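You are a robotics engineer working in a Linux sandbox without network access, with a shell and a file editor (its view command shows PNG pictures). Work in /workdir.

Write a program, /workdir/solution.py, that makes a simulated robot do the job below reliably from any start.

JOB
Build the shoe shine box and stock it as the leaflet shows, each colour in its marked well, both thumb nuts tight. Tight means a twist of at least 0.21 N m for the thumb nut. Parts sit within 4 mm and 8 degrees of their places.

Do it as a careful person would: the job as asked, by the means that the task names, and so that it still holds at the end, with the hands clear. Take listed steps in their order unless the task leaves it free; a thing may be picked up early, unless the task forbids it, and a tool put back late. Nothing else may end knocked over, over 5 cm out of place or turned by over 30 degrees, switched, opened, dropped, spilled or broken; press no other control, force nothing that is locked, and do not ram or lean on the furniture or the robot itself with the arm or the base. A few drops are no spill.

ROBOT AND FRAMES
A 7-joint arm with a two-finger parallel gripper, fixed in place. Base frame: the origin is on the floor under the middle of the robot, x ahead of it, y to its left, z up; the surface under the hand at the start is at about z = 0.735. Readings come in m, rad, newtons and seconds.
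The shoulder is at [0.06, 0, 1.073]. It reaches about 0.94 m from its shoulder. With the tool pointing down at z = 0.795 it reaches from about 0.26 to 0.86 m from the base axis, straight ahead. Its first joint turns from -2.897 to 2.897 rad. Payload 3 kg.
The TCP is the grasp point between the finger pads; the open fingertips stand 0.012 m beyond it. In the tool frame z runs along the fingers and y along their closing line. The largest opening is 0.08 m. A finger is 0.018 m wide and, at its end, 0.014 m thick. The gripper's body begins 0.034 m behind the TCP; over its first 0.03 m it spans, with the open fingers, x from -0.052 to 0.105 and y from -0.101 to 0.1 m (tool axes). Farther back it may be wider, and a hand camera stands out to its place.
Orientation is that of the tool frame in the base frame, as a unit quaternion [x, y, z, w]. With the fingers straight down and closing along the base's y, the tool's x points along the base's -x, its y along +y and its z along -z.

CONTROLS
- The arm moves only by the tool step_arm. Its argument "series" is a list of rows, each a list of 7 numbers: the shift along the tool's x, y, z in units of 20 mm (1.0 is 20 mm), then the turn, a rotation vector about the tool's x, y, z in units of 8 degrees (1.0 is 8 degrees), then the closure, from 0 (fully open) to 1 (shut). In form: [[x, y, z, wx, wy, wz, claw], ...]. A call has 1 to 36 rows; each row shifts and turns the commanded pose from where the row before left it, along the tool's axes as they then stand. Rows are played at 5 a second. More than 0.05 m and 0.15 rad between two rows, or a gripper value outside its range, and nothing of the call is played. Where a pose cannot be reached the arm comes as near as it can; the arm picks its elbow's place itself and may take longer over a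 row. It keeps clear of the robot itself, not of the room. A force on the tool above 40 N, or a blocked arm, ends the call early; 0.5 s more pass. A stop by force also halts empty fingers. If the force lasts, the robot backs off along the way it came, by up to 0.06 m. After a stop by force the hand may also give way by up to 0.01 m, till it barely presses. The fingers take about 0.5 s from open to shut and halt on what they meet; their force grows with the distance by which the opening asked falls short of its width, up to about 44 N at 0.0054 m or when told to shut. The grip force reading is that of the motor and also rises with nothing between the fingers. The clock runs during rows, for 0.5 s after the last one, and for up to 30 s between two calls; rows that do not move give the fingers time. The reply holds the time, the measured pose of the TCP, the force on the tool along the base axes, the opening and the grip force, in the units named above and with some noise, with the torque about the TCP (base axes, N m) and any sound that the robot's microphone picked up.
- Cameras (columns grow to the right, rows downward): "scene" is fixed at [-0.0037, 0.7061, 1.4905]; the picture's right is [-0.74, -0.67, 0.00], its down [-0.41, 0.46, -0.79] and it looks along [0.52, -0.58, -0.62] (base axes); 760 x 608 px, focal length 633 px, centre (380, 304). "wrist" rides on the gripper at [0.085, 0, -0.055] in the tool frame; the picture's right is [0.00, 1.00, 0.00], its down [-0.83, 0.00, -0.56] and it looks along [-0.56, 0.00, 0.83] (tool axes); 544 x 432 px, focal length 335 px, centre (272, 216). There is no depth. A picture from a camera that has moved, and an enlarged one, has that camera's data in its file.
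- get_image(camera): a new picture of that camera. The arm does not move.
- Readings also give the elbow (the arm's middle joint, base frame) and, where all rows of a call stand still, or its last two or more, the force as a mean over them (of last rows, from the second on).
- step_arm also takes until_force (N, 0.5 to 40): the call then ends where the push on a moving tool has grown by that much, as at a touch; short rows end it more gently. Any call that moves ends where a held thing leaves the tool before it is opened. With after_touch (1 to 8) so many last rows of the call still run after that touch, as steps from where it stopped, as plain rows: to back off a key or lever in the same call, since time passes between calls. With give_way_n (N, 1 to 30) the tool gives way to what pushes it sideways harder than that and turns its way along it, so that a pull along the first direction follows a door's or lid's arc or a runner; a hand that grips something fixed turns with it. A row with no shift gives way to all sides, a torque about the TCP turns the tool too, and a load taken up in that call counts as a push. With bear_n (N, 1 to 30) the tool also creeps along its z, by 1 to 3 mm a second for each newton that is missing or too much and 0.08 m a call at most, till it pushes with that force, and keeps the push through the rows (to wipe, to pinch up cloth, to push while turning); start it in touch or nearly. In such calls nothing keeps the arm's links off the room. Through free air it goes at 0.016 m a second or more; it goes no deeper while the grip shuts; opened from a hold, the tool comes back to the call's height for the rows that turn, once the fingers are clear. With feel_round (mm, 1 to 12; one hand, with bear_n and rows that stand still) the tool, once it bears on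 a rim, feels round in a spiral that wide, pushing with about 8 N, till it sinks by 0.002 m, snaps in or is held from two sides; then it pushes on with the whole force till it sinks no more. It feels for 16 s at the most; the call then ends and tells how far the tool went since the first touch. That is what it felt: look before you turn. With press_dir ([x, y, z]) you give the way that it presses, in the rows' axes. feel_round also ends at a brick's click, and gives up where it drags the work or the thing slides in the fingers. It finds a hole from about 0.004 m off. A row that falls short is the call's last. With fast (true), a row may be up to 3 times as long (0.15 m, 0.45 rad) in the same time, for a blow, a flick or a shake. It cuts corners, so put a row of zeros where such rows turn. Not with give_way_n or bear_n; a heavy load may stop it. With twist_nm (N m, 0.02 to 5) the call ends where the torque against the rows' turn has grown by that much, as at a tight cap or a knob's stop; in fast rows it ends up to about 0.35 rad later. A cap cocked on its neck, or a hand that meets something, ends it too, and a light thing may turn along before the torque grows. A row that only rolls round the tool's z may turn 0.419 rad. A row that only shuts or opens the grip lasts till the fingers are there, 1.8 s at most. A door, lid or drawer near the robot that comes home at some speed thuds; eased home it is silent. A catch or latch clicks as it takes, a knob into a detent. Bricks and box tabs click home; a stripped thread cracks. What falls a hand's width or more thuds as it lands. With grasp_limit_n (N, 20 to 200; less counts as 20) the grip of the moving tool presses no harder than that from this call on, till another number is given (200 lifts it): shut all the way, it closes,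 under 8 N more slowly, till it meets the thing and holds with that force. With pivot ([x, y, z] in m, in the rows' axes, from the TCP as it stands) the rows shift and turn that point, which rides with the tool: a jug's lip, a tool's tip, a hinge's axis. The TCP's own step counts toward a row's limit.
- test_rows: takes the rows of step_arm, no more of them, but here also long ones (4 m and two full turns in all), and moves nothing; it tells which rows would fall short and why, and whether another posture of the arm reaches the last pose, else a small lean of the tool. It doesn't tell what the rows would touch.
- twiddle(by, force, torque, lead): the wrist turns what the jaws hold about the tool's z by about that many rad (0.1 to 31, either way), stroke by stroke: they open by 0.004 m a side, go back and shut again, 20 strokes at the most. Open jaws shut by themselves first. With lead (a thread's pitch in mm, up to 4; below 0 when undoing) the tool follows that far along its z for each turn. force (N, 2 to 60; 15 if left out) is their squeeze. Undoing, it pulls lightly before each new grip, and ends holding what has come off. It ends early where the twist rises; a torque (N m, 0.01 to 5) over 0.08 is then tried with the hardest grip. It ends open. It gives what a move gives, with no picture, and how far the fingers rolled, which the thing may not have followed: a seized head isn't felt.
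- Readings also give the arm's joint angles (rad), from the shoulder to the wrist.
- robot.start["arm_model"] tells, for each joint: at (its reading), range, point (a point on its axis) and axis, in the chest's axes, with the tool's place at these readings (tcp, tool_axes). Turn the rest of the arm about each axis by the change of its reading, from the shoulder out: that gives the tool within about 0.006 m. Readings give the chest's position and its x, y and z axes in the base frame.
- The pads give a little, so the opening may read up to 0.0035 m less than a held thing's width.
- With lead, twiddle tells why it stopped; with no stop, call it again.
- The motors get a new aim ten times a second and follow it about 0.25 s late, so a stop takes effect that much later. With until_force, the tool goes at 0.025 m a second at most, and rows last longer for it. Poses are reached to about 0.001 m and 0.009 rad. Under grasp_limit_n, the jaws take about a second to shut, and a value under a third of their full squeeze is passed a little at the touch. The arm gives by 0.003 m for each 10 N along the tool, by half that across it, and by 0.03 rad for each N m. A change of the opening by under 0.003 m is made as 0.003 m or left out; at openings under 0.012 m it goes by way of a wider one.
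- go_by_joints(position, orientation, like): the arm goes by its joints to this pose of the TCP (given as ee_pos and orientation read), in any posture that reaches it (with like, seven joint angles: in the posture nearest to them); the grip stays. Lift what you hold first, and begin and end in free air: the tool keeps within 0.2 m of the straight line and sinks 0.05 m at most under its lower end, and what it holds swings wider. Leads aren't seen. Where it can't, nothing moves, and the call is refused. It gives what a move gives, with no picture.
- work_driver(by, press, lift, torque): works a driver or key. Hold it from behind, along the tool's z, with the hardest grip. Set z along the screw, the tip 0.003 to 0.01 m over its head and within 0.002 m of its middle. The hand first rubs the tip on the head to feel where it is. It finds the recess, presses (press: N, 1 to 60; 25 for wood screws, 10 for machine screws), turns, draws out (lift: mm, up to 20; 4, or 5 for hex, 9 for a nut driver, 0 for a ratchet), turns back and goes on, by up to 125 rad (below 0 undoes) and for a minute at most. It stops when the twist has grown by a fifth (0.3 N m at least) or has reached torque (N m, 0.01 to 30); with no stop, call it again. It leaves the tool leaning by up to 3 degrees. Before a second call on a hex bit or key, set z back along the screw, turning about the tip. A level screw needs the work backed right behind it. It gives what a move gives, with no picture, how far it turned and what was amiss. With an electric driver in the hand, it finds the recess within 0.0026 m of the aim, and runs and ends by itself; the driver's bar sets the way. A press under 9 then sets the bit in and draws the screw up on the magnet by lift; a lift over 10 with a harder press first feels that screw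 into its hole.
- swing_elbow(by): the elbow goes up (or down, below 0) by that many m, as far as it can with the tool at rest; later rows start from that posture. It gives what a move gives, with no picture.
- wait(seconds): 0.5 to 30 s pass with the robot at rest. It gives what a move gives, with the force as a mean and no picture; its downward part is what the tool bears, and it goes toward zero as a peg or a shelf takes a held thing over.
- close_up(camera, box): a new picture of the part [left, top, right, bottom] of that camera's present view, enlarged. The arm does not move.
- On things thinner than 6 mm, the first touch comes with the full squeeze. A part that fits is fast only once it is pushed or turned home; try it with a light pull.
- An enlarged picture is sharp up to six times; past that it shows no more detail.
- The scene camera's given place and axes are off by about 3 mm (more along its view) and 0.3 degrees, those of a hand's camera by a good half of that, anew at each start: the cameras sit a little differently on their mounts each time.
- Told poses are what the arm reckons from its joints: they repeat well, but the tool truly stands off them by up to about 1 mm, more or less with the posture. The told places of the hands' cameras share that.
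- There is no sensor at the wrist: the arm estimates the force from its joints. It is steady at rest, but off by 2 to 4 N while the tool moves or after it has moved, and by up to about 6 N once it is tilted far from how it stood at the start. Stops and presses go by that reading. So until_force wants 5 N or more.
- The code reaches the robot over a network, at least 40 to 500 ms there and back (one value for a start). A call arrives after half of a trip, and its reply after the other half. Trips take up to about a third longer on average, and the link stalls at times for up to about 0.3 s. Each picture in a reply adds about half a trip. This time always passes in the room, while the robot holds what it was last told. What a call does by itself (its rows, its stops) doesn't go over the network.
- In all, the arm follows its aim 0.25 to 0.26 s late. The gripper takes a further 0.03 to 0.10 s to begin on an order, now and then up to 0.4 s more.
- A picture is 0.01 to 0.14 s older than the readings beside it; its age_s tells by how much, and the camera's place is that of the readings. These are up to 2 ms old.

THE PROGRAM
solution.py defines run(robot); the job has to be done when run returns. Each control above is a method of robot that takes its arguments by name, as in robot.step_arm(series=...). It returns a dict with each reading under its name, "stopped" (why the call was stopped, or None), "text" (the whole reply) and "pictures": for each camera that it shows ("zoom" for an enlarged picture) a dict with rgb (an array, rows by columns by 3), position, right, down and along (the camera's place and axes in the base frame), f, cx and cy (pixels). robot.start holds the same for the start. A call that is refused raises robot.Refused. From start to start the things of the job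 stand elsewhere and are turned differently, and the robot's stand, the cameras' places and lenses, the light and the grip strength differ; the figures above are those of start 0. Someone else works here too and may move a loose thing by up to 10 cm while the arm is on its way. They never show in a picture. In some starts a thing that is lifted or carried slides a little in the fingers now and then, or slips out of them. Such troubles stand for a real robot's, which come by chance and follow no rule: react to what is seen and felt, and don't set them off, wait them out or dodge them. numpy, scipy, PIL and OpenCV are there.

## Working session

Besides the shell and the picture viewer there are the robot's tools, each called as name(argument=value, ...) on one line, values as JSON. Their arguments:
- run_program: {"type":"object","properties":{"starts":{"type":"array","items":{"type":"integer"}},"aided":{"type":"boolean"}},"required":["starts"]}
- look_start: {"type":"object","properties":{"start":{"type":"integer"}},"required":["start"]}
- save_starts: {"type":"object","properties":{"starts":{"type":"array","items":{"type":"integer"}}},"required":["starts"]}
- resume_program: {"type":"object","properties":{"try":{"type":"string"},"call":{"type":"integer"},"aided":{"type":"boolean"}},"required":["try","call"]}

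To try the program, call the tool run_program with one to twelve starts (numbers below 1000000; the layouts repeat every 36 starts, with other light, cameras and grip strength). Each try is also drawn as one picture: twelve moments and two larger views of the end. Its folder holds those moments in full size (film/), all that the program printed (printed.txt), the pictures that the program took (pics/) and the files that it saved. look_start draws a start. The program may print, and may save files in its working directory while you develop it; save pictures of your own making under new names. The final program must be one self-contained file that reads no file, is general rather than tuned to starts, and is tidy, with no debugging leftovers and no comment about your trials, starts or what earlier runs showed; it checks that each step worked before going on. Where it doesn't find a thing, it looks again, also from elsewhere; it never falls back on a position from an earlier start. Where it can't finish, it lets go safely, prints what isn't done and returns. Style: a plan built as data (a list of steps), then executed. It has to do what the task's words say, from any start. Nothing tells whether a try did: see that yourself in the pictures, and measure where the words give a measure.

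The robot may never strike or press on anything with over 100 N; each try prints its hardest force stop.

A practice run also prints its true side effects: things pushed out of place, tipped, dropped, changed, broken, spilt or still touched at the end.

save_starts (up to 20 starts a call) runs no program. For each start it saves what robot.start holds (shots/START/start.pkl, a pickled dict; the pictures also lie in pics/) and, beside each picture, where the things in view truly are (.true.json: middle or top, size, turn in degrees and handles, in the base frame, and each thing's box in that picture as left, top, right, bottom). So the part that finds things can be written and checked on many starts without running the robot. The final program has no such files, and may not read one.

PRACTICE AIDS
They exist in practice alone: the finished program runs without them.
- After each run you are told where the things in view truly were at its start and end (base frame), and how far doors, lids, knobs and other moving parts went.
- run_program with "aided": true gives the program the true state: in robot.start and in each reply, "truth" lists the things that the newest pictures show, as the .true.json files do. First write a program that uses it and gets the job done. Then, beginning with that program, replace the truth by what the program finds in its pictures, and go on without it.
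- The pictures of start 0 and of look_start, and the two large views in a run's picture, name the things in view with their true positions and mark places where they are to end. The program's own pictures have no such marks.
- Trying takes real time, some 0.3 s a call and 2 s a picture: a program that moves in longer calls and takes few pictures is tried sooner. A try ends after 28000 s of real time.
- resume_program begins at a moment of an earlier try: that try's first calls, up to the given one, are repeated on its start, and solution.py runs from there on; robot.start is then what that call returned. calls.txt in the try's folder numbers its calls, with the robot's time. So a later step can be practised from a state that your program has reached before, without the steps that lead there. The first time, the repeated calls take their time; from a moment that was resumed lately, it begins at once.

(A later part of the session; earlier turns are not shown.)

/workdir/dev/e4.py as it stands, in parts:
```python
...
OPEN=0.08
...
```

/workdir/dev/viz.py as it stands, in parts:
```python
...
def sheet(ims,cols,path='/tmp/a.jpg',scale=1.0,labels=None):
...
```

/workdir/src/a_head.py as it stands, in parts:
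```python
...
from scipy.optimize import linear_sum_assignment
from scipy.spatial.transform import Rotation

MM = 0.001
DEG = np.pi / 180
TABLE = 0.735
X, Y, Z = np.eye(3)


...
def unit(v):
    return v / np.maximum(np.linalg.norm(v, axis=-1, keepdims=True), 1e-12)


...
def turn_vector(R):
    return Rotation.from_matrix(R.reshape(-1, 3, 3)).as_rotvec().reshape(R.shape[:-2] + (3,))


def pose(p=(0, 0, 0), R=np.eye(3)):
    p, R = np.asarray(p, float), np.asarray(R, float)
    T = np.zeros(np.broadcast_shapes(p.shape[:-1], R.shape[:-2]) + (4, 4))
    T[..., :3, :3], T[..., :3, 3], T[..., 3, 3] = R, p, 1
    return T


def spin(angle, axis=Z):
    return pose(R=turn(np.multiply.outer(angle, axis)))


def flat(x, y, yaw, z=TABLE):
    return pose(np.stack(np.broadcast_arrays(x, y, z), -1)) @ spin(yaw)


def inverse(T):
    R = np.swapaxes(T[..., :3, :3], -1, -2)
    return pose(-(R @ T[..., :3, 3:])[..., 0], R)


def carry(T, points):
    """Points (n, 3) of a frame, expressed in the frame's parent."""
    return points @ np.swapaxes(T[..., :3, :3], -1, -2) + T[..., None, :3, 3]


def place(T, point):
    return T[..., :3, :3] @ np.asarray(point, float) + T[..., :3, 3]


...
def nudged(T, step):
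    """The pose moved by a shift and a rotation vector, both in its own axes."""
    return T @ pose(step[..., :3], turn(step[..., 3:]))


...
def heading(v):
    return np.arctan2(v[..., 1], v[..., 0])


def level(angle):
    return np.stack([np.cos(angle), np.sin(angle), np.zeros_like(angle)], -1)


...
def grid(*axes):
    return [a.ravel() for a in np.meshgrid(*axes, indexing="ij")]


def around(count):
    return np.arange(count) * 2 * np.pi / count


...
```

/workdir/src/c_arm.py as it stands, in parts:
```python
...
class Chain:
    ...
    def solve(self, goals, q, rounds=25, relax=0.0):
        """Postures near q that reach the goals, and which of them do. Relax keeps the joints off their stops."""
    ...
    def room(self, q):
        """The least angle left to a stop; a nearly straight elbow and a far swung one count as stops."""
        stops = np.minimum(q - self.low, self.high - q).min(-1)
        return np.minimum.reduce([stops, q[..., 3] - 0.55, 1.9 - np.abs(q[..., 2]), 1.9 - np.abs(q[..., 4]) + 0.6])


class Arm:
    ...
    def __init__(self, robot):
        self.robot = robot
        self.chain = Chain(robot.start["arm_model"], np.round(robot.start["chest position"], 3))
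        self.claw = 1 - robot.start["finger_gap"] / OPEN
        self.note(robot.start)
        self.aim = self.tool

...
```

```bash
cd /workdir; cat dev/e4.py; cat dev/viz.py; cat dev/meas.py; cat shots/0/pics/*wrist*.true.json 2>/dev/null | head -60; ls shots/0 shots/0/pics
```

```text
import pickle
OPEN=0.08
def run(robot):
    arm=Arm(robot); log=[]
    def look(target,yaw,elev,dist):
        R=tool_axes(yaw,elev-34.2*DEG)
        return pose(np.array(target)-dist*(R@[-0.562,0,0.827])-R@[0.085,0,-0.055],R)
    def pic(tag,box=None):
        r=robot.get_image(camera='wrist') if box is None else robot.close_up(camera='wrist',box=box)
        p=dict(list(r['pictures'].values())[0]); p.update(T=arm.tool,tag=tag,gap=arm.gap,q=arm.q,truth=r.get('truth')); log.append(p)
    def go(T,tag):
        q,room=arm.chain.postures(T[None])
        if room[0]<0.03: return False
        try: arm.jump(q[0])
        except Trouble as e: print(tag,e); return False
        arm.pause()
        if np.abs(arm.q-q[0]).max()>0.3: print('posture differs',tag,np.round(arm.q-q[0],2))
        return True
    b=[t for t in robot.start['truth'] if t['name']=='shine box base'][0]
    B=flat(*b['centre'][:2],b['yaw']*DEG); sh=arm.chain.shoulder; by=b['yaw']*DEG
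    a0=heading(arm.tool[:3,3]-sh)
    arm.move(shifted(arm.tool,(1.15-arm.tool[2,3])*Z))
    for da in (0,-40,40):
        a=a0+da*DEG
        if go(look([*(sh+0.58*level(a))[:2],TABLE],a,20*DEG,0.58),'sweep'): pic('sweep')
    for u in (-0.37,):
        c=place(B,[u,0,0.03]); a=heading(c-sh)
        for dy,el in ((0,30),(40,12),(-55,15)):
            if go(look(c,a+dy*DEG,el*DEG,0.42),'rack'):
                pic('rack'); pic('rackz',[120,70,424,312])
    c=place(B,[0,0,0.03])
    for dy,el in ((180,30),(90,5),(90,45),(0,30)):
        if go(look(c,by+dy*DEG,el*DEG,0.30),'base'):
            pic('base'); pic('basez',[136,108,408,324])
    for u,v,dy,el in ((0.3,0,-45,30),(0.33,0.12,0,25),(0.33,-0.1,0,5),(0.35,0.0,45,25),(0.2,0.1,20,10)):
        c=place(B,[u,v,0.02]); a=heading(c-sh)
        if any(go(look(c,a+dy*DEG,(el+k)*DEG,0.42),'stock') for k in (0,10,20)):
            pic('stock')
            for x in (0,272):
                for y in (0,216): pic('stockz',[x,y,x+272,y+216])
    pickle.dump(log,open('log.pkl','wb'))
import numpy as np, cv2, pickle
def sheet(ims,cols,path='/tmp/a.jpg',scale=1.0,labels=None):
    h=max(i.shape[0] for i in ims); w=max(i.shape[1] for i in ims)
    rows=(len(ims)+cols-1)//cols
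    M=np.zeros((h*rows,w*cols,3),np.uint8)
    for k,i in enumerate(ims):
        i=np.ascontiguousarray(i if i.ndim==3 else np.dstack([i]*3)).copy()
        if labels: cv2.putText(i,str(labels[k]),(4,16),0,0.55,(255,255,0),1,cv2.LINE_AA)
        M[(k//cols)*h:(k//cols)*h+i.shape[0],(k%cols)*w:(k%cols)*w+i.shape[1]]=i
    if scale!=1: M=cv2.resize(M,None,fx=scale,fy=scale,interpolation=cv2.INTER_AREA)
    cv2.imwrite(path,M[...,::-1],[cv2.IMWRITE_JPEG_QUALITY,90])
"""measuring tool: parametric edge fit with hand-eye correction"""
import numpy as np, cv2, pickle
from scipy.optimize import least_squares
from kit import *
from viz import *
def camT(p):
    R=np.stack([p['right'],p['down'],p['along']],1); u,_,vt=np.linalg.svd(R)
    return pose(p['position'],u@vt)
def projT(p,C,X):
    d=(X-C[:3,3])@C[:3,:3]
    return np.stack([p['cx']+p['f']*d[:,0]/d[:,2],p['cy']+p['f']*d[:,1]/d[:,2]],1)
def seg(a,b,n=8):
    a=np.array(a,float);b=np.array(b,float);t=np.linspace(.15,.85,n)[:,None]
    return a+(b-a)*t,np.tile((b-a)/np.linalg.norm(b-a),(n,1))
def circ(c,r,n=32):
    a=np.arange(n)*2*np.pi/n+0.07
    return np.array(c)+r*np.stack([np.cos(a),np.sin(a),0*a],1),np.stack([-np.sin(a),np.cos(a),0*a],1)
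def hidden(c,X,boxes):
    d=X-c; h=np.zeros(len(X),bool)
    for lo,hi in boxes:
        with np.errstate(all='ignore'):
            t0=(np.array(lo)-c)/d; t1=(np.array(hi)-c)/d
        a=np.minimum(t0,t1).max(1); b=np.maximum(t0,t1).min(1)
        h|=(a<b)&(b>0)&((np.minimum(b,1)-a)*np.linalg.norm(d,axis=1)>0.0015)
    return h
def search(p,uv,nrm,reach,off=0.5):
    if 'F' not in p: p['F']=cv2.GaussianBlur(p['rgb'].astype(np.float32),(0,0),0.8)
    s=np.arange(-reach-1,reach+1.01,0.5); tg=np.stack([-nrm[:,1],nrm[:,0]],1); pr=0
    for k in (-2,0,2):
        m=(uv[:,None]+nrm[:,None]*s[None,:,None]+k*tg[:,None]-off).astype(np.float32)
        pr=pr+cv2.remap(p['F'],m[...,0],m[...,1],cv2.INTER_LINEAR,borderMode=cv2.BORDER_REPLICATE)/3
    g=np.linalg.norm(pr[:,2:]-pr[:,:-2],axis=2); s=s[1:-1]
    i=np.clip((g*np.exp(-0.5*(s/reach)**2)).argmax(1),1,len(s)-2); r=np.arange(len(g))
    a,b,c=g[r,i-1],g[r,i],g[r,i+1]
    return s[i]+0.5*np.clip(0.5*(a-c)/np.minimum(a-2*b+c,-1e-6),-1,1),b
def fit(L,model,P0,fixed=(),reaches=(14,8,5,3,3),perview=0.0003,show=None,minst=2.0):
    P=dict(P0); 
    for k in ('cx','cy','cz','ca','cb','cc'): P.setdefault(k,0.)
    poses=sorted({tuple(np.round(p['T'][:3,3],3)) for p in L})
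    for p in L: p['k']=poses.index(tuple(np.round(p['T'][:3,3],3))); p['C']=camT(p)
    for k in range(len(poses)):
        for a in 'xyz': P.setdefault(f'_{k}{a}',0.)
    names=[k for k in P if k not in fixed]
    def cams(P):
        D=pose([P['cx'],P['cy'],P['cz']],rv([P['ca'],P['cb'],P['cc']]))
        B=np.linalg.inv(pose([P['x'],P['y'],P['z']],rv([0,0,P['yaw']])))
        return [B@pose([P[f"_{p['k']}{a}"] for a in 'xyz'],np.eye(3))@p['C']@D for p in L]
    for reach in reaches:
        obs=[]
        for p,C in zip(L,cams(P)):
            X,Tn,boxes=model(P,C[:3,3])
            uv=projT(p,C,X); t=projT(p,C,X+1e-4*Tn)-uv; t/=np.linalg.norm(t,axis=1)[:,None]+1e-12; n=np.stack([t[:,1],-t[:,0]],1)
            H,W=p['rgb'].shape[:2]
            ok=(uv>reach+3).all(1)&(uv[:,0]<W-reach-3)&(uv[:,1]<H-reach-3)&~hidden(C[:3,3],X,boxes)
            g=p['gap']/2; Ti=np.linalg.inv(p['T'])@p['C']@np.linalg.inv(C)
            ok&=~hidden(Ti[:3,:3]@C[:3,3]+Ti[:3,3],X@Ti[:3,:3].T+Ti[:3,3],[([-.012,g-.003,-.04],[.012,g+.025,.015]),([-.012,-g-.025,-.04],[.012,-g+.003,.015])])
            i=np.where(ok)[0]
            if len(i)==0: obs.append((i,uv[i],n[i],uv[i,0])); continue
            o,st=search(p,uv[i],n[i],reach); k=st>minst
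            obs.append((i[k],(uv[i]+o[:,None]*n[i])[k],n[i][k],np.minimum(st[k]/8,1)))
        x0=np.array([P[k] for k in names])
        def res(x):
            Q=dict(P); Q.update(zip(names,x)); r=[]; cache={}
            for p,C,(i,q,n,w) in zip(L,cams(Q),obs):
                if p['k'] not in cache: cache[p['k']]=model(Q,C[:3,3])[0]
                r.append(((projT(p,C,cache[p['k']][i])-q)*n).sum(1)*w)
            r=np.concatenate(r); r=np.sign(r)*np.sqrt(np.log1p((r/(0.2*reach))**2))*0.2*reach
            return np.concatenate([r,[Q[k]/perview*3 for k in names if k[0]=='_'],(x-x0)*100])
        s=least_squares(res,x0,x_scale=1e-3,max_nfev=8); P.update(zip(names,s.x))
        print(reach,len(s.fun),np.sqrt(np.mean(s.fun**2)))
    ims=[]
    for p,C,(i,q,n,w) in zip(L,cams(P),obs):
        im=p['rgb'].copy(); uv=projT(p,C,model(P,C[:3,3])[0][i])
        for u in uv: cv2.circle(im,(int((u[0]-.5)*16),int((u[1]-.5)*16)),16,(0,255,0),-1,cv2.LINE_AA,4)
        ims.append(im)
    return P,ims
def report(P):
    print(' '.join(f'{k}={v*1000:.2f}' for k,v in P.items()))
{"time_s": 0.0, "things": [{"name": "shine box base", "centre": [0.553, 0.07, 0.818], "size": [0.32, 0.18, 0.167], "yaw": -81.0, "tilt": 0, "foot_top_z": [0.735, 0.902], "box": [278, 147, 544, 351]}, {"name": "green end panel", "centre": [0.473, 0.499, 0.805], "size": [0.137, 0.008, 0.125], "yaw": 0.0, "tilt": 0, "foot_top_z": [0.743, 0.868]}, {"name": "red side panel", "centre": [0.553, 0.342, 0.769], "size": [0.278, 0.014, 0.052], "yaw": 0.0, "tilt": 0, "foot_top_z": [0.743, 0.795]}, {"name": "green end panel", "centre": [0.631, 0.5, 0.805], "size": [0.137, 0.008, 0.125], "yaw": 0.0, "tilt": 0, "foot_top_z": [0.743, 0.868]}, {"name": "red side panel", "centre": [0.553, 0.297, 0.769], "size": [0.278, 0.014, 0.052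], "yaw": 0.0, "tilt": 0, "foot_top_z": [0.743, 0.795], "box": [534, 299, 544, 316]}, {"name": "yellow divider", "centre": [0.552, 0.382, 0.769], "size": [0.14, 0.008, 0.052], "yaw": 0.0, "tilt": 0, "foot_top_z": [0.743, 0.795]}, {"name": "foot rest", "centre": [0.552, 0.442, 0.762], "size": [0.31, 0.054, 0.019], "yaw": 0.0, "tilt": 0, "foot_top_z": [0.753, 0.772]}, {"name": "black polish tin", "centre": [0.481, -0.368, 0.753], "size": [0.044, 0.044, 0.021], "yaw": 7.0, "tilt": 0, "foot_top_z": [0.743, 0.764], "box": [22, 165, 71, 206]}, {"name": "black dauber", "centre": [0.359, -0.284, 0.787], "size": [0.024, 0.024, 0.088], "yaw": 125.0, "tilt": 0, "foot_top_z": [0.743, 0.831], "box": [26, 63, 99, 108]}, {"name": "brown polish tin", "centre": [0.438, -0.172, 0.753], "size": [0.044, 0.044, 0.021], "yaw": -136.0, "tilt": 0, "foot_top_z": [0.743, 0.764], "box": [192, 129, 235, 173]}, {"name": "brown dauber", "centre": [0.622, -0.374, 0.787], "size": [0.024, 0.024, 0.088], "yaw": -113.0, "tilt": 0, "foot_top_z": [0.743, 0.831], "box": [42, 267, 89, 326]}, {"name": "cream polish tin", "centre": [0.588, -0.143, 0.753], "size": [0.044, 0.044, 0.021], "yaw": -94.0, "tilt": 0, "foot_top_z": [0.743, 0.764], "box": [229, 239, 263, 274]}, {"name": "cream dauber", "centre": [0.683, -0.379, 0.779], "size": [0.024, 0.024, 0.088], "yaw": 68.0, "tilt": 0, "foot_top_z": [0.735, 0.823], "box": [59, 293, 101, 349]}, {"name": "blue bottle", "centre": [0.616, -0.269, 0.789], "size": [0.03, 0.03, 0.092], "yaw": -69.0, "tilt": 0, "foot_top_z": [0.743, 0.835], "box": [129, 260, 169, 325]}, {"name": "white bottle", "centre": [0.372, -0.155, 0.789], "size": [0.03, 0.03, 0.092], "yaw": -127.0, "tilt": 0, "foot_top_z": [0.743, 0.835], "box": [199, 69, 241, 126]}, {"name": "thumb nut", "centre": [0.681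, -0.296, 0.744], "size": [0.03, 0.03, 0.016], "yaw": 151.0, "tilt": 9, "foot_top_z": [0.733, 0.755]}]}shots/0:
pics
start.pkl

shots/0/pics:
000_scene.json
000_scene.png
000_scene.true.json
000_wrist.json
000_wrist.png
000_wrist.true.json
```

View /workdir/start0/pics/000_scene.png

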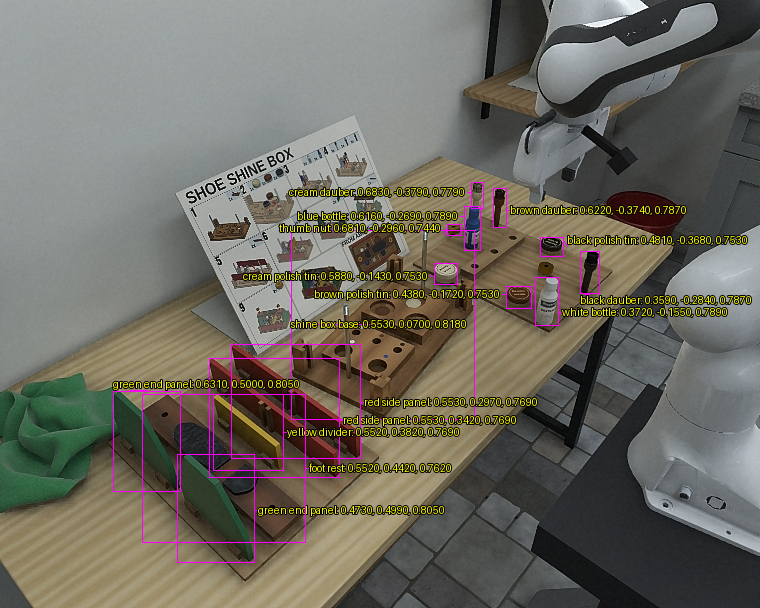

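```bash
cd /workdir/dev; cat > /tmp/s.py <<'E'
import pickle,sys
sys.path.insert(0,'/workdir/dev')
from viz import *
L=pickle.load(open('/workdir/runs/011_start25/log.pkl','rb'))
S=[p for p in L if not p['tag'].endswith('z')]
print([p['tag'] for p in S])
sheet([p['rgb'] for p in S],4,scale=0.9,labels=[p['tag'] for p in S])
E
python /tmp/s.py; cat /workdir/runs/011_start25/calls.txt | head -20
```

```text
['sweep', 'sweep', 'sweep', 'rack', 'rack', 'rack', 'base', 'base', 'base', 'base', 'stock', 'stock', 'stock', 'stock', 'stock']
1 1.9 s step_arm
2 4.7 s go_by_joints
3 6.0 s wait
4 6.3 s get_image
5 8.9 s go_by_joints
6 10.2 s wait
7 10.5 s get_image
8 13.9 s go_by_joints
9 15.3 s wait
10 15.6 s get_image
11 17.6 s go_by_joints
12 18.9 s wait
13 19.3 s get_image
14 19.7 s close_up
15 22.2 s go_by_joints
16 23.5 s wait
17 23.9 s get_image
18 24.3 s close_up
19 27.6 s go_by_joints
20 28.9 s wait
```

View /tmp/a.jpg

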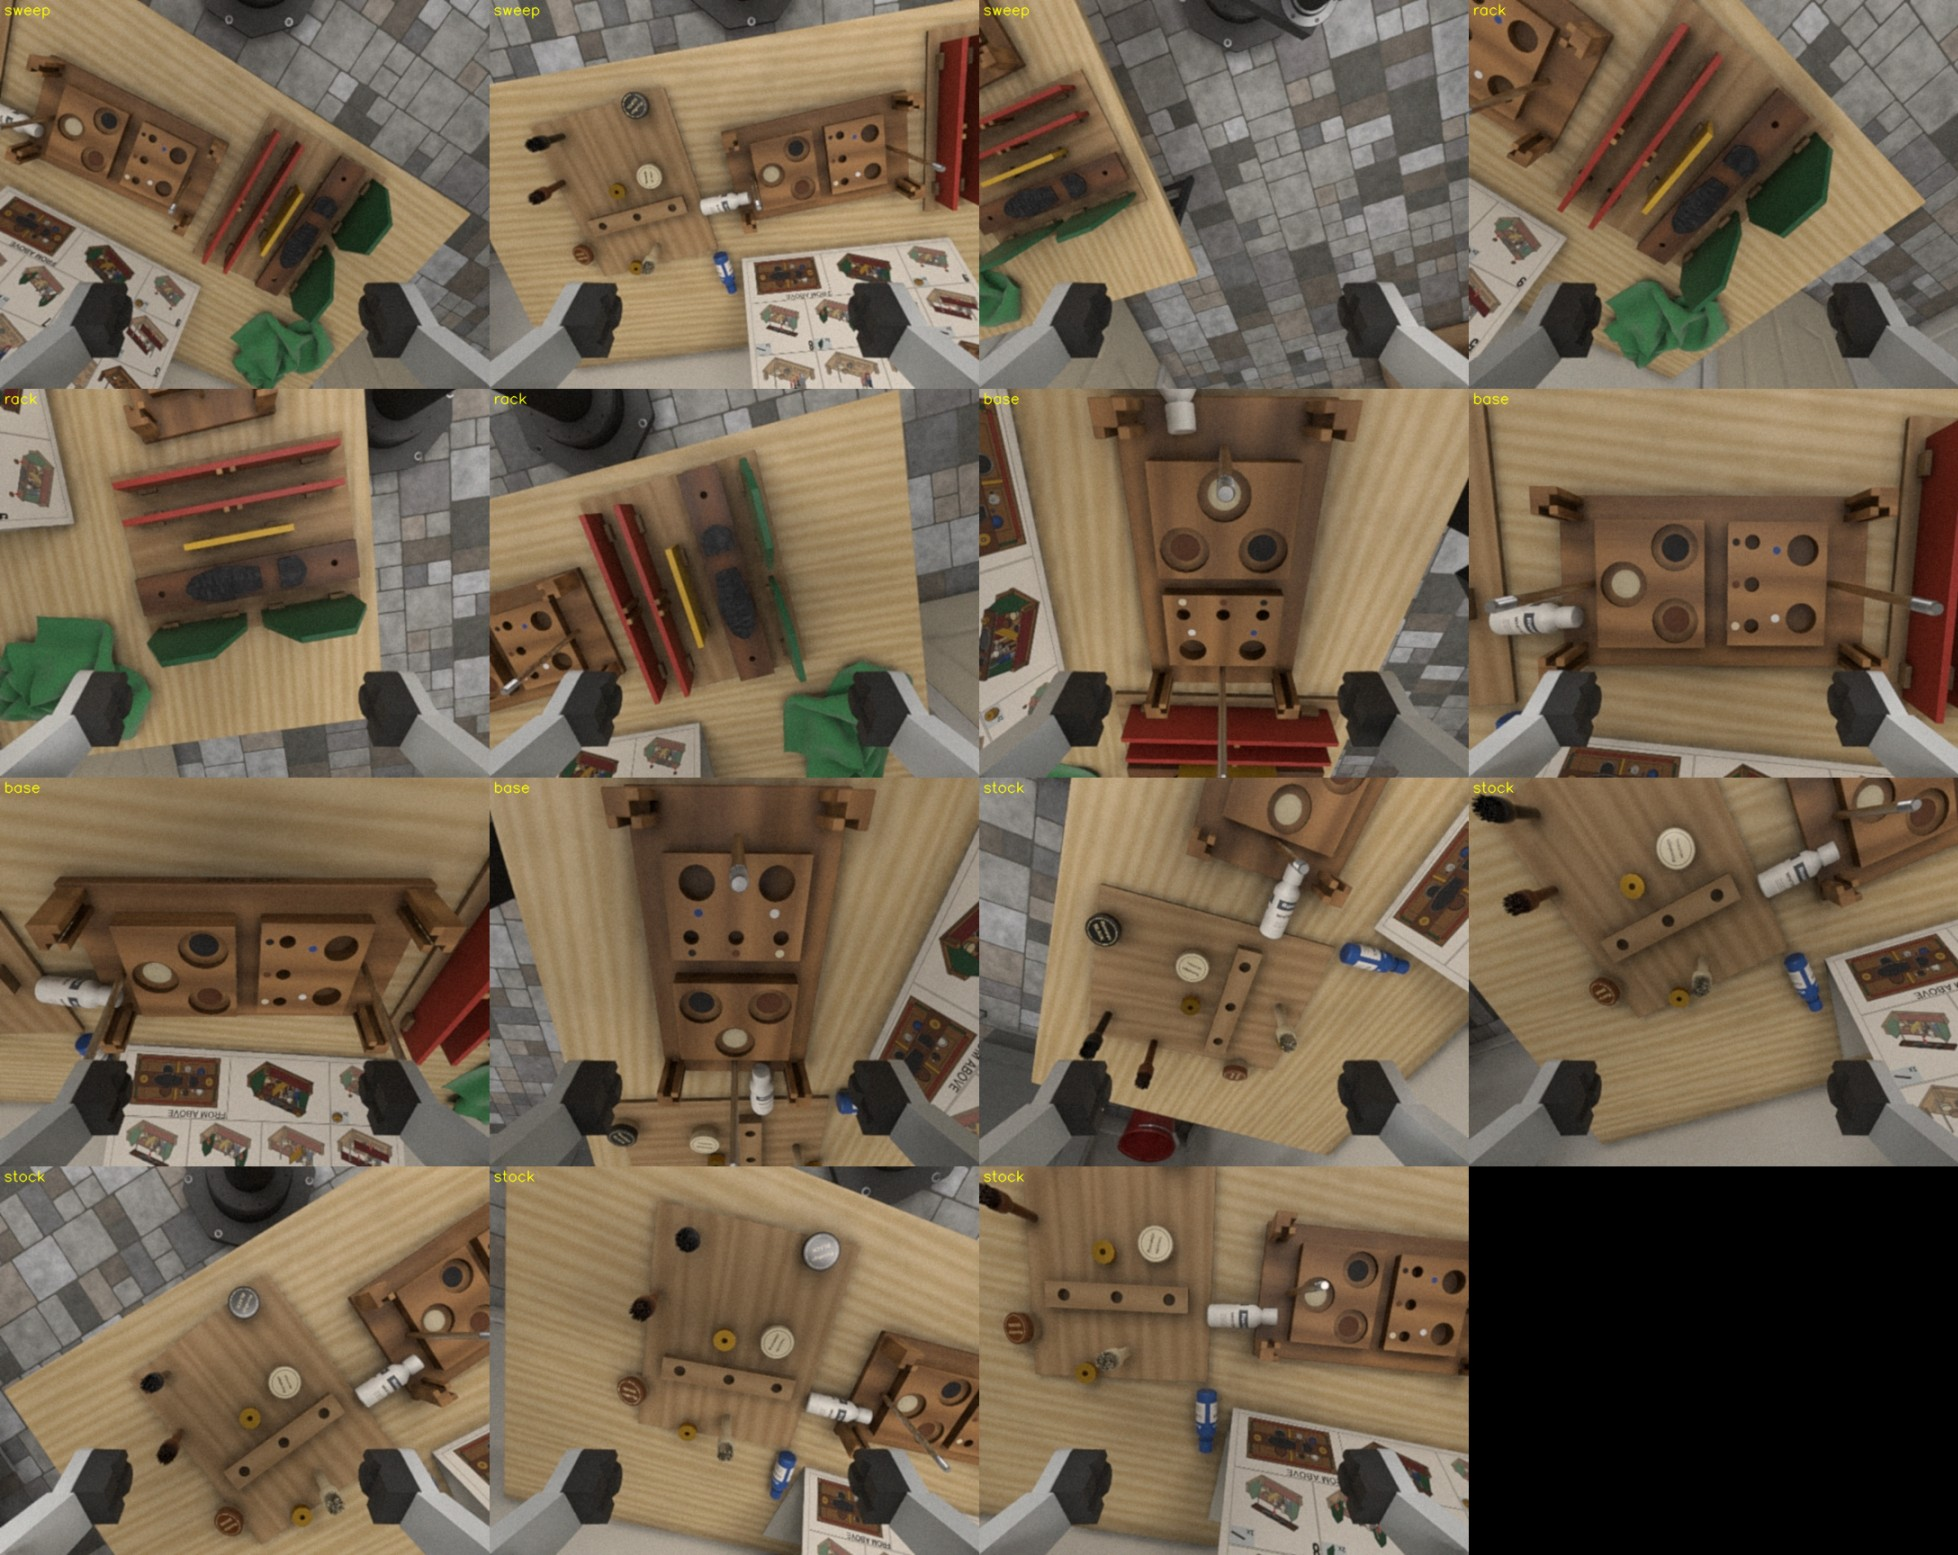

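```bash
cd /workdir; python - <<'E'
import re
s=open('src/c_arm.py').read()
s=s.replace('self.claw = 1 - robot.start["finger_gap"] / OPEN','self.claw = 0.0')
open('src/c_arm.py','w').write(s)
s=open('src/a_head.py').read()
s=s.replace('from scipy.spatial.transform import Rotation','from scipy.spatial import ConvexHull\nfrom scipy.spatial.transform import Rotation').replace('TABLE = 0.735\n','TABLE = 0.735\nOPEN = 0.08\n')
open('src/a_head.py','w').write(s)
E
cat > /tmp/s.py <<'E'
import json,glob,numpy as np,pickle
names={}
for f in sorted(glob.glob('/workdir/shots/*/pics/*.true.json')):
    d=json.load(open(f)); k=f.split('/')[3]
    for t in d['things']:
        if t['name'] not in names: names[t['name']]=[]
        names[t['name']].append((k,t))
for n,v in names.items():
    print(n,len(v))
    if len(v)<30:
        for k,t in v[:6]: print('   ',k,t)
for f in glob.glob('/workdir/runs/01*/log.pkl'):
    L=pickle.load(open(f,'rb'))
    seen={}
    for p in L:
        for t in p['truth'] or []:
            if t['name'] not in names or len(names[t['name']])<30: seen[t['name']]=t
    print(f,seen)
E
python /tmp/s.py
```

```text
shine box base 72
green end panel 144
red side panel 144
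yellow divider 72
foot rest 72
black polish tin 72
black dauber 72
brown polish tin 72
brown dauber 72
cream polish tin 72
cream dauber 72
blue bottle 72
white bottle 72
thumb nut 72
/workdir/runs/010_start13/log.pkl {}
/workdir/runs/011_start25/log.pkl {}
/workdir/runs/011_start33/log.pkl {}
/workdir/runs/011_start7/log.pkl {}
/workdir/runs/011_start11/log.pkl {}
/workdir/runs/011_start10/log.pkl {}
/workdir/runs/011_start12/log.pkl {}
/workdir/runs/010_start1/log.pkl {}
/workdir/runs/011_start29/log.pkl {}
```

```bash
cd /workdir; cat > src/b_shapes.py <<'E'


# ---------------------------------------------------------------------------------------------- shapes

def box(xs, ys, zs):
    return np.stack(grid(xs, ys, zs), 1).astype(float)


def ring(radius, z, x=0, y=0, count=24):
    return radius * level(around(count)) + (x, y, z)


def lathe(profile, x=0, y=0):
    """The pieces of a turned body, from its (radius, height) pairs."""
    return [np.concatenate([ring(*low, x, y), ring(*high, x, y)]) for low, high in zip(profile, profile[1:]) if high[1] > low[1]]


def mirrored(corners, xs=(1, -1), ys=(1, -1)):
    return [corners * (x, y, 1) for x in xs for y in ys]


class Shape:
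    """A rigid thing, given in millimetres as convex pieces.

    The edges of its blocks, the outline of its turned profile and its circles (radius, z, x, y) show in pictures;
    plain pieces only take up room.
    """

    def __init__(self, blocks=(), profile=(), circles=(), plain=(), spacing=5):
        self.profile = np.array(profile, float).reshape(-1, 2) * MM
        self.spacing = spacing * MM
        hulls = [ConvexHull(corners * MM) for corners in [*blocks, *lathe(profile), *plain]]
        self.planes = [np.unique(np.round(hull.equations, 7) + 0.0, axis=0) for hull in hulls]
        self.bounds = np.array([(hull.min_bound, hull.max_bound) for hull in hulls])
        self.low, self.high = self.bounds[:, 0].min(0), self.bounds[:, 1].max(0)
        self.middle = (self.low + self.high) / 2
        lines = [line for hull, planes in zip(hulls[:len(blocks)], self.planes) for line in self._creases(hull, planes)]
        for circle in [*profile, *circles]:
            corners = ring(*circle, count=max(10, int(7 * circle[0] / spacing)) + 8 * bool(profile)) * MM
            lines.append((corners, unit(np.cross(Z, corners - corners.mean(0)))))
        self.lines = [np.concatenate(part) for part in zip(*lines)] or [np.zeros((0, 3))] * 2
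        self.skin, self.normals = self._skin(hulls)

    def _line(self, a, b):
        count = max(2, int(np.linalg.norm(b - a) / self.spacing))
        return a + (b - a) * ((np.arange(count) + 0.8) / (count + 0.6))[:, None], np.tile(unit(b - a), (count, 1))

    def _creases(self, hull, planes):
        on = (np.abs(hull.points @ planes[:, :3].T + planes[:, 3]) < 0.01 * MM).astype(int)
        return [self._line(hull.points[i], hull.points[j]) for i, j in np.argwhere(np.triu(on @ on.T, 1) >= 2)]

    def _skin(self, hulls):
        """Points spread over the outer surface, with their normals."""
        rows = []
        for hull in hulls:
            for corners, plane in zip(hull.points[hull.simplices], hull.equations):
                count = int(np.ptp(corners, axis=0).max() / self.spacing * 2) + 2
                a, b = grid(*[np.linspace(0, 1, count)] * 2)
                points = np.stack([a, b, 1 - a - b], 1)[a + b < 1.001] @ corners
                rows.append(np.hstack([points, np.tile(plane[:3], (len(points), 1))]))
        rows = np.concatenate(rows)
        rows = rows[self.distance(rows[:, :3] + 0.3 * MM * rows[:, 3:]) > 0.1 * MM]
        rows = rows[np.argsort(-np.linalg.norm(rows[:, :3] - self.middle, axis=1), kind="stable")]
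        cells = np.round(np.hstack([(rows[:, :3] - self.middle) / self.spacing, rows[:, 3:] * 0.75]))
        rows = rows[np.unique(cells, axis=0, return_index=True)[1]]
        return rows[:, :3], rows[:, 3:]

    def distance(self, points, within=0.02):
        """How far points lie outside, never overestimated and capped at within."""
        distance = np.full(len(points), within)
        near = np.flatnonzero(((points > self.low - within) & (points < self.high + within)).all(1))
        for planes, (low, high) in zip(self.planes, self.bounds):
            close = near[((points[near] > low - within) & (points[near] < high + within)).all(1)]
            distance[close] = np.minimum(distance[close], (points[close] @ planes[:, :3].T + planes[:, 3]).max(1))
        return distance

    def hides(self, eye, points, margin=-0.3 * MM):
        """Which points the shape, grown by margin, hides from the eye."""
        hidden = np.zeros(len(points), bool)
        for planes in self.planes:
            slope = (points - eye) @ planes[:, :3].T
            crossing = (margin - planes[:, :3] @ eye - planes[:, 3]) / np.where(slope == 0, 1e-12, slope)
            enters, leaves = np.where(slope < 0, crossing, 0).max(1), np.where(slope < 0, 1, crossing).min(1)
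            hidden |= np.maximum(enters, 0) < np.minimum(leaves, 1)
        return hidden

    def edges(self, eye):
        """Points on the edges that the eye sees, with the edges' directions."""
        lines = [self.lines]
        for (r0, z0), (r1, z1) in zip(self.profile, self.profile[1:]):
            cosine = (r0 + (r1 - r0) * (eye[2] - z0) / (z1 - z0)) / np.hypot(*eye[:2]) if z1 > z0 else 1
            for side in (1, -1) if abs(cosine) < 1 else ():
                out = level(heading(eye) + side * np.arccos(cosine))
                lines.append(self._line(r0 * out + z0 * Z, r1 * out + z1 * Z))
        points, directions = (np.concatenate(part) for part in zip(*lines))
        seen = ~self.hides(eye, points, -0.1 * MM)
        return points[seen], directions[seen]


TIN_WELLS = [(38, -36), (38, 36), (88, 0)]
BOTTLE_WELLS = [(-88, -34), (-88, 34)]
DAUBER_WELLS = [(-38, 0), (-38, -42), (-38, 42)]
STUDS = [(-122, 0), (122, 0)]

BASE = Shape(
    blocks=[box((-160, 160), (-90, 90), (0, 13)), box((-112, -14), (-62, 62), (13, 30)), box((9, 115), (-63, 63), (13, 35.7)),
            *mirrored(box((133.4, 140.45), (63.3, 70.35), (13, 67.8))), *mirrored(box((133.4, 157), (79.8, 87), (13, 67.8))),
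            *mirrored(box((149.85, 157), (63.3, 87), (13, 67.8)))],
    circles=[*[(22.85, 35.7, *well) for well in TIN_WELLS], *[(15.7, 30, *well) for well in BOTTLE_WELLS],
             *[(7.63, 30, *well) for well in DAUBER_WELLS], *[(4, 30.3, x + 26, y) for x, y in BOTTLE_WELLS],
             *[(4, 30.3, x + 16, y) for x, y in DAUBER_WELLS]],
    plain=[piece for stud in STUDS for piece in lathe([(4, 13), (4, 167)], *stud)], spacing=6)
TIN = Shape(profile=[(21.7, 0), (21.7, 11), (22, 11), (22, 21)], spacing=4)
BOTTLE = Shape(profile=[(15, 0), (15, 62), (8, 72), (8, 74), (10.5, 74), (10.5, 92)], spacing=4)
DAUBER = Shape(profile=[(7, 0), (7, 50), (12, 58), (12, 72.5), (10.5, 72.5), (10.5, 88)], spacing=4)
NUT = Shape(profile=[(10, 0), (10, 4.5), (14.7, 4.5), (14.7, 16)], circles=[(4.3, 16, 0, 0)], spacing=3)
SIDE = Shape(blocks=[box((-139, 139), (-4, 4), (0, 52)), *mirrored(box((4.7, 11.4), (4, 10), (0, 52)), ys=[1])])
DIVIDER = Shape(blocks=[box((-70, 70), (-4, 4), (0, 52))])
END = Shape(blocks=[np.concatenate([box((-68.5, 68.5), (-4, 4), (0, 56)), box((-30, 30), (-4, 4), (125,))])])
REST = Shape(blocks=[box((-155, 155), (-27, 27), (0, 12))], circles=[(4.85, 12, *stud) for stud in STUDS],
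             plain=[box((-90, 95), (-24, 24), (12, 19))])
RACK = Shape(blocks=[box((-160, 160), (-125, 125), (0, 8))], spacing=8)

FINGER = Shape(plain=[box((-9, 9), (0, 14), (-7, 12)),
                      np.concatenate([box((-9, 9), (1, 15), (-7,)), box((-10.5, 10.5), (2, 27), (-25, -34))])], spacing=4)
PALM = Shape(plain=[np.concatenate([box((-19, 19), (-101, 101), (-34,)), box((-26, 26), (-102, 102), (-60, -112)),
                                    box((-31.6, 31.6), (-40, 40), (-100, -112))]),
                    box((-53, -29), (-16, 16), (-83, -46)), box((73, 108), (-13, 13), (-83, -49)),
                    np.concatenate([box((25, 35), (-5, 5), (-99, -89)), box((75, 85), (-5, 5), (-77, -67))])], spacing=9)
E
cat > src/d_sight.py <<'E'


# ---------------------------------------------------------------------------------------------- seeing

def hand_pieces(tool, gap):
    """The hand as shapes with their poses."""
    return [(PALM, tool), *[(FINGER, tool @ spin(side) @ pose(gap / 2 * Y)) for side in (0, np.pi)]]


class View:
    """One picture of the hand camera."""

    def __init__(self, picture, tool, gap, mount):
        self.rgb, self.tool, self.gap = picture["rgb"], tool, gap
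        self.f, self.centre = picture["f"], np.array([picture["cx"], picture["cy"]]) - 0.5
        axes = np.transpose([picture[name] for name in ("right", "down", "along")])
        self.pose = pose(picture["position"], Rotation.from_matrix(axes).as_matrix()) @ mount

    @property
    def eye(self):
        return self.pose[:3, 3]

    def project(self, points):
        local = (points - self.eye) @ self.pose[:3, :3]
        return self.centre + self.f * local[..., :2] / np.maximum(local[..., 2:], MM)

    def frames(self, pixels, border=2):
        return ((pixels > border) & (pixels < np.array(self.rgb.shape[1::-1]) - 1 - border)).all(-1)

    def shows(self, points, blockers=()):
        """Which points lie in the picture, with neither the hand nor a blocker (shape, pose) in front."""
        seen = self.frames(self.project(points))
        for margin, pieces in ((1.5 * MM, hand_pieces(self.tool, self.gap)), (0.7 * MM, blockers)):
            for shape, T in pieces:
                seen[seen] = ~shape.hides(place(inverse(T), self.eye), carry(inverse(T), points[seen]), margin)
        return seen


def sample(image, pixels):
    """The image's values at pixels (rows, columns, 2)."""
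    return cv2.remap(image, pixels.astype(np.float32), None, cv2.INTER_LINEAR, borderMode=cv2.BORDER_REPLICATE)


Marks = namedtuple("Marks", "points across pixel offsets strengths")


def edge_marks(view, shape, T, blockers, reach):
    """For each visible edge point of the shape, the colour steps that the picture has within reach across the edge."""
    points, directions = shape.edges(place(inverse(T), view.eye))
    points, directions = carry(T, points), directions @ T[:3, :3].T
    seen = view.shows(points, blockers) & (np.linalg.norm(np.cross(unit(points - view.eye), directions), axis=1) > 0.25)
    points, directions = points[seen], directions[seen]
    if len(points) == 0:
        return Marks(points, points, np.zeros(0), np.zeros((0, 31)), np.zeros((0, 31)))
    across = unit(np.cross(points - view.eye, directions))
    pixels = view.project(points)
    sideways, along = [(view.project(points + 0.1 * MM * way) - pixels) / (0.1 * MM) for way in (across, directions)]
    pixel = 1 / np.linalg.norm(sideways, axis=1)
    stride = np.maximum(reach / 16, 0.6 * pixel)[:, None]
    steps = np.arange(-17, 18)
    track = pixels[:, None] + (steps * stride)[..., None] * sideways[:, None]
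    image = cv2.GaussianBlur(view.rgb.astype(np.float32), (0, 0), np.clip(np.median(stride[:, 0] / pixel), 0.7, 3))
    colours = np.mean([sample(image, track + k * unit(along)[:, None]) for k in (-2.4, -1.2, 0, 1.2, 2.4)], 0)
    change = np.linalg.norm(colours[:, 2:] - colours[:, :-2], axis=2)
    before, here, after = change[:, :-2], change[:, 1:-1], change[:, 2:]
    peak = (here > before) & (here >= after) & view.frames(track[:, 2:-2], 0)
    offsets = (steps[2:-2] + peak * 0.5 * (before - after) / np.minimum(before - 2 * here + after, -1e-6)) * stride
    contrast = (here / (4 + 0.06 * colours[:, 2:-2].mean(2))) ** 2
    return Marks(points, across, pixel, offsets, peak * contrast / (1 + contrast))


def agree(marks, slopes, leeway, start, reach):
    """The step that lays the edges on their marks, held towards start by the leeway of each of its values."""
    step = np.zeros(len(leeway))
    noise = np.hypot(0.6 * marks.pixel, 0.2 * MM)
    for share in (0.5, 0.35, 0.25, 0.18, 0.12, 0.12):
        spread = np.maximum(share * reach, 1.3 * noise)
        miss = marks.offsets - (slopes @ step)[:, None]
        belief = marks.strengths * np.exp(-0.5 * (miss / spread[:, None]) ** 2)
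        belief = belief ** 2 / ((belief ** 2).sum(1, keepdims=True) + 0.05)
        weighted = slopes / (spread ** 2)[:, None]
        step = np.linalg.solve(weighted.T @ (slopes * belief.sum(1)[:, None]) + np.diag(leeway ** -2.0),
                               weighted.T @ (belief * marks.offsets).sum(1) + start / leeway ** 2)
    miss = (marks.offsets - (slopes @ step)[:, None]) / (1.6 * noise[:, None])
    return step, (marks.strengths * np.exp(-0.5 * miss ** 2)).max(1)


def slopes_of(marks, T):
    """How far each edge point moves across its edge as the frame T is nudged."""
    return np.hstack([marks.across @ T[:3, :3], np.cross(marks.points - T[:3, 3], marks.across) @ T[:3, :3]])


def step_between(A, B):
    D = inverse(A) @ B
    return np.concatenate([D[:3, 3], turn_vector(D[:3, :3])])


def joined(marks):
    return Marks(*(np.concatenate(part) for part in zip(*marks)))


Fit = namedtuple("Fit", "pose quality count")


def fit(shape, T, views, leeway, blockers=(), reaches=(5, 3, 1.5, 1.5)):
    """The pose near T at which the shape's edges lie on those in the views, and the share of them that do.

    The leeway is in millimetres and degrees, along and about the shape's own axes through its middle.
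    """
    leeway, centre = np.array(leeway) * np.repeat([MM, DEG], 3) + 1e-7, pose(shape.middle)
    first = T = T @ centre
    for reach in reaches:
        marks = joined(edge_marks(view, shape, T @ inverse(centre), blockers, reach * MM) for view in views)
        step, matches = agree(marks, slopes_of(marks, T), leeway, step_between(T, first), reach * MM)
        T = nudged(T, step)
    return Fit(T @ inverse(centre), matches.sum() / (len(matches) + 3), len(matches))


def calibrate(T, views, blockers):
    """Fits the base together with the camera's place on its mount; corrects the views and returns both."""
    leeway = np.array([20, 20, 0.5, 0.02, 0.02, 10, 3, 3, 3, 0.3, 0.3, 0.3]) * np.tile(np.repeat([MM, DEG], 3), 2)
    first, mount = T, pose()
    for reach in np.array([8, 5, 3, 2, 1.5, 1.5]) * MM:
        marks = [edge_marks(view, BASE, T, blockers, reach) for view in views]
        slopes = np.concatenate([np.hstack([slopes_of(m, T), -slopes_of(m, view.pose)]) for m, view in zip(marks, views)])
        start = np.concatenate([step_between(T, first), step_between(mount, pose())])
        step, matches = agree(joined(marks), slopes, leeway, start, reach)
        T, mount = nudged(T, step[:6]), nudged(mount, step[6:])
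        for view in views:
            view.pose = nudged(view.pose, step[6:])
    return Fit(T, matches.mean(), len(matches)), mount
E
cat > dev/lib.py <<'E'
import sys,pickle,glob,time,os
sys.path.insert(0,'/workdir/dev')
from viz import *
for _f in sorted(glob.glob('/workdir/src/[a-y]_*.py')): exec(compile(open(_f).read(),_f,'exec'))
np.set_printoptions(precision=3,suppress=True,linewidth=170)
def logs():
    return {int(f.split('start')[1].split('/')[0]):f for f in sorted(glob.glob('/workdir/runs/01[0-3]*/log.pkl'))}
def load(k):
    L=pickle.load(open(logs()[k],'rb')); V=[]
    for p in L:
        v=View(p,p['T'],p['gap'],pose()); v.tag=p['tag']; V.append(v)
    truth=[]
    for p in L:
        for t in p['truth'] or []:
            if not any(t['name']==u['name'] and np.allclose(t['centre'],u['centre'],atol=.004) for u in truth): truth.append(t)
    return V,truth
def draw(view,things,blockers=(),scale=1):
    im=cv2.resize(view.rgb,None,fx=scale,fy=scale,interpolation=cv2.INTER_CUBIC)
    for shape,T in things:
        p=carry(T,shape.edges(place(inverse(T),view.eye))[0]); p=p[view.shows(p,blockers)]
        for u in (view.project(p)+.5)*scale-.5: cv2.circle(im,(int(u[0]*16),int(u[1]*16)),12,(0,255,0),-1,cv2.LINE_AA,4)
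    return im
def ortho_img(view,T,xs,ys,z=0):
    P=np.stack(np.broadcast_arrays(xs[None,:],ys[:,None],z),-1)
    px=view.project(carry(T,P.reshape(-1,3)).reshape(P.shape))
    return sample(view.rgb,px)*view.frames(px)[...,None].astype(np.uint8)
def calibrated(k):
    V,truth=load(k)
    b=[t for t in truth if t['name']=='shine box base'][0]
    B=flat(*b['centre'][:2],b['yaw']*DEG)
    C=[v for v in V if v.tag.startswith('base')]
    f,m=calibrate(B,C,[])
    for v in V:
        if v not in C: v.pose=v.pose@m
    return V,truth,f,m
E
cat > /tmp/s.py <<'E'
import sys; sys.path.insert(0,'/workdir/dev')
import time; t=time.time()
from lib import *
print('import',time.time()-t, [len(s.skin) for s in (BASE,TIN,BOTTLE,DAUBER,NUT,SIDE,FINGER,PALM)])
for k in logs():
    t=time.time()
    V,truth,f,m=calibrated(k)
    b=[t for t in truth if t['name']=='shine box base'][0]
    print(k,round(time.time()-t,1),(f.pose[:3,3]-[*b['centre'][:2],TABLE])*1000,round(heading(f.pose[:3,0])/DEG-b['yaw'],2),round(f.quality,2),f.count,step_between(pose(),m)*1000)
    for v in [v for v in V if v.tag=='base']:
        g=fit(BASE,f.pose,[v],[3,3,3,.01,.01,2],reaches=(3,1.5)); print('     ',step_between(f.pose,g.pose)*1000,round(g.quality,2))
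sheet([draw(v,[(BASE,f.pose)]) for v in V if v.tag.startswith('base')][:6],3)
E
python /tmp/s.py
```

```text
import 1.7342047691345215 [6562, 590, 1081, 652, 493, 1644, 395, 1160]
1 0.3 [0. 0. 0.] 0.0 nan 0 [0. 0. 0. 0. 0. 0.]
      [0. 0. 0. 0. 0. 0.] 0.0
      [0. 0. 0. 0. 0. 0.] 0.0
      [0. 0. 0. 0. 0. 0.] 0.0
      [0. 0. 0. 0. 0. 0.] 0.0
13 0.3 [0. 0. 0.] 0.0 nan 0 [0. 0. 0. 0. 0. 0.]
      [0. 0. 0. 0. 0. 0.] 0.0
      [0. 0. 0. 0. 0. 0.] 0.0
      [0. 0. 0. 0. 0. 0.] 0.0
      [0. 0. 0. 0. 0. 0.] 0.0
10 0.3 [0. 0. 0.] 0.0 nan 0 [0. 0. 0. 0. 0. 0.]
      [0. 0. 0. 0. 0. 0.] 0.0
      [0. 0. 0. 0. 0. 0.] 0.0
      [0. 0. 0. 0. 0. 0.] 0.0
      [0. 0. 0. 0. 0. 0.] 0.0
11 0.3 [0. 0. 0.] 0.0 nan 0 [0. 0. 0. 0. 0. 0.]
      [0. 0. 0. 0. 0. 0.] 0.0
      [0. 0. 0. 0. 0. 0.] 0.0
      [0. 0. 0. 0. 0. 0.] 0.0
      [0. 0. 0. 0. 0. 0.] 0.0
12 0.3 [0. 0. 0.] 0.0 nan 0 [0. 0. 0. 0. 0. 0.]
      [0. 0. 0. 0. 0. 0.] 0.0
      [0. 0. 0. 0. 0. 0.] 0.0
      [0. 0. 0. 0. 0. 0.] 0.0
      [0. 0. 0. 0. 0. 0.] 0.0
25 0.3 [0. 0. 0.] 0.0 nan 0 [0. 0. 0. 0. 0. 0.]
      [0. 0. 0. 0. 0. 0.] 0.0
      [0. 0. 0. 0. 0. 0.] 0.0
      [0. 0. 0. 0. 0. 0.] 0.0
      [0. 0. 0. 0. 0. 0.] 0.0
29 0.3 [0. 0. 0.] 0.0 nan 0 [0. 0. 0. 0. 0. 0.]
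      [0. 0. 0. 0. 0. 0.] 0.0
      [0. 0. 0. 0. 0. 0.] 0.0
      [0. 0. 0. 0. 0. 0.] 0.0
      [0. 0. 0. 0. 0. 0.] 0.0
33 0.3 [0. 0. 0.] 0.0 nan 0 [0. 0. 0. 0. 0. 0.]
      [0. 0. 0. 0. 0. 0.] 0.0
      [0. 0. 0. 0. 0. 0.] 0.0
      [0. 0. 0. 0. 0. 0.] 0.0
      [0. 0. 0. 0. 0. 0.] 0.0
7 0.3 [0. 0. 0.] 0.0 nan 0 [0. 0. 0. 0. 0. 0.]
      [0. 0. 0. 0. 0. 0.] 0.0
      [0. 0. 0. 0. 0. 0.] 0.0
      [0. 0. 0. 0. 0. 0.] 0.0
      [0. 0. 0. 0. 0. 0.] 0.0/workdir/src/d_sight.py:131: RuntimeWarning: Mean of empty slice.
  return Fit(T, matches.mean(), len(matches)), mount
numpy/_core/_methods.py:144: RuntimeWarning: invalid value encountered in scalar divide
  ret = ret.dtype.type(ret / rcount)
```

```bash
cd /workdir; python - <<'E'
s=open('src/b_shapes.py').read()
i=s.index('PALM = ')
s=s[:i]+'''PALM = Shape(plain=[np.concatenate([box((-19, 19), (-101, 101), (-34,)), box((-26, 26), (-102, 102), (-60, -112)),
                                    box((-31.6, 31.6), (-40, 40), (-100, -112))]),
                    box((-53, -29), (-16, 16), (-83, -46))], spacing=9)
CAMERA = Shape(plain=[box((73, 108), (-13, 13), (-83, -49)),
                      np.concatenate([box((25, 35), (-5, 5), (-99, -89)), box((75, 85), (-5, 5), (-77, -67))])], spacing=9)
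'''
open('src/b_shapes.py','w').write(s)
E
sed -i "s/; print('     ',step_between(f.pose,g.pose)\*1000,round(g.quality,2))/; print('     ',(step_between(f.pose,g.pose)*1000)[[0,1,2,5]].round(1),round(g.quality,2),end='')/; s/^    print(k,/    print('\\\\n',k,/" /tmp/s.py; python /tmp/s.py
```

```text
import 1.5886931419372559 [6562, 590, 1081, 652, 493, 1644, 395, 1005]

 1 0.6 [-1.153 -0.112  0.822] -0.16 0.68 5384 [ 1.719  1.083 -2.194  2.093 -2.506  5.804]
      [ 0.  -0.1  0.1 -0.2] 0.68      [-0.2  0.1  0.2  1.2] 0.72      [ 0.3  0.2 -0.2 -1. ] 0.66      [-0.1 -0.  -0.   0.9] 0.7
 13 0.6 [-0.939 -0.16   0.766] -0.33 0.75 5446 [ 1.01  -0.57  -2.746 -1.178 -0.312 -1.781]
      [ 0.  -0.   0.1 -0.5] 0.74      [-0.1 -0.   0.4  0.3] 0.77      [ 0.   0.2 -0.2 -0.5] 0.71      [-0.1  0.1  0.1  0.7] 0.72
 10 0.6 [-0.715 -0.655 -0.581] -0.04 0.81 5446 [-0.988 -0.028  1.416 -3.284 -4.113  5.095]
      [ 0.2  0.1 -0.  -0.3] 0.82      [-0.3 -0.   0.   0.7] 0.82      [-0.  -0.1  0.2 -0.5] 0.78      [ 0.2 -0.1 -0.2  0.3] 0.83
 11 0.6 [-1.161 -0.594  0.354] 0.25 0.77 5463 [ 0.286  0.071  1.501  1.45  -0.037 -3.706]
      [-0.  -0.1 -0.  -0.3] 0.76      [ 0.1  0.  -0.  -0.2] 0.79      [-0.1  0.1 -0.   0.2] 0.73      [-0.1  0.   0.1  0.2] 0.77
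 12 0.6 [-0.921 -0.868  0.053] -0.09 0.79 5462 [ 0.015 -0.555 -0.352  2.015 -3.796  3.693]
      [ 0.1  0.   0.2 -0. ] 0.78      [-0.1  0.   0.   0.2] 0.81      [-0.   0.1 -0.1 -0.6] 0.75      [-0.  -0.  -0.   0.1] 0.79
 25 0.6 [0.621 1.4   0.696] -0.4 0.71 5464 [-0.491 -1.418 -1.501 -0.461  1.579 -0.256]
      [ 0.  -0.  -0.2 -0.2] 0.7      [-0.   0.1 -0.2  0.2] 0.74      [ 0.  -0.2  0.3  0. ] 0.68      [-0.1 -0.1  0.1  0.5] 0.71
 29 0.6 [-1.041 -0.386  0.314] -0.12 0.76 5423 [ 1.392  1.166 -3.62  -0.272  0.207 -4.374]
      [-0.1 -0.  -0.1 -0.2] 0.75      [ 0.2  0.   0.3 -0.3] 0.77      [-0.   0.1 -0.1  0.1] 0.73      [-0.1  0.1  0.1  0.2] 0.76
 33 0.6 [0.9   0.506 0.718] -0.08 0.75 5360 [ 1.366  1.639 -1.405  1.395 -1.326  3.098]
      [-0.1 -0.  -0.1 -0.1] 0.74      [-0.2  0.  -0.1  0.6] 0.77      [ 0.2 -0.2  0.2 -0.4] 0.71      [-0.1  0.   0.1  0.8] 0.74
 7 0.6 [-0.026 -0.714  0.01 ] -0.0 0.8 5446 [-1.15  -1.052 -4.301 -1.297  4.408 -2.096]
      [ 0.  -0.1  0.   0.2] 0.79      [ 0.1  0.1  0.3 -0. ] 0.81      [-0.   0.2 -0.1 -0.5] 0.76      [-0.3  0.   0.2  0.2] 0.79
```

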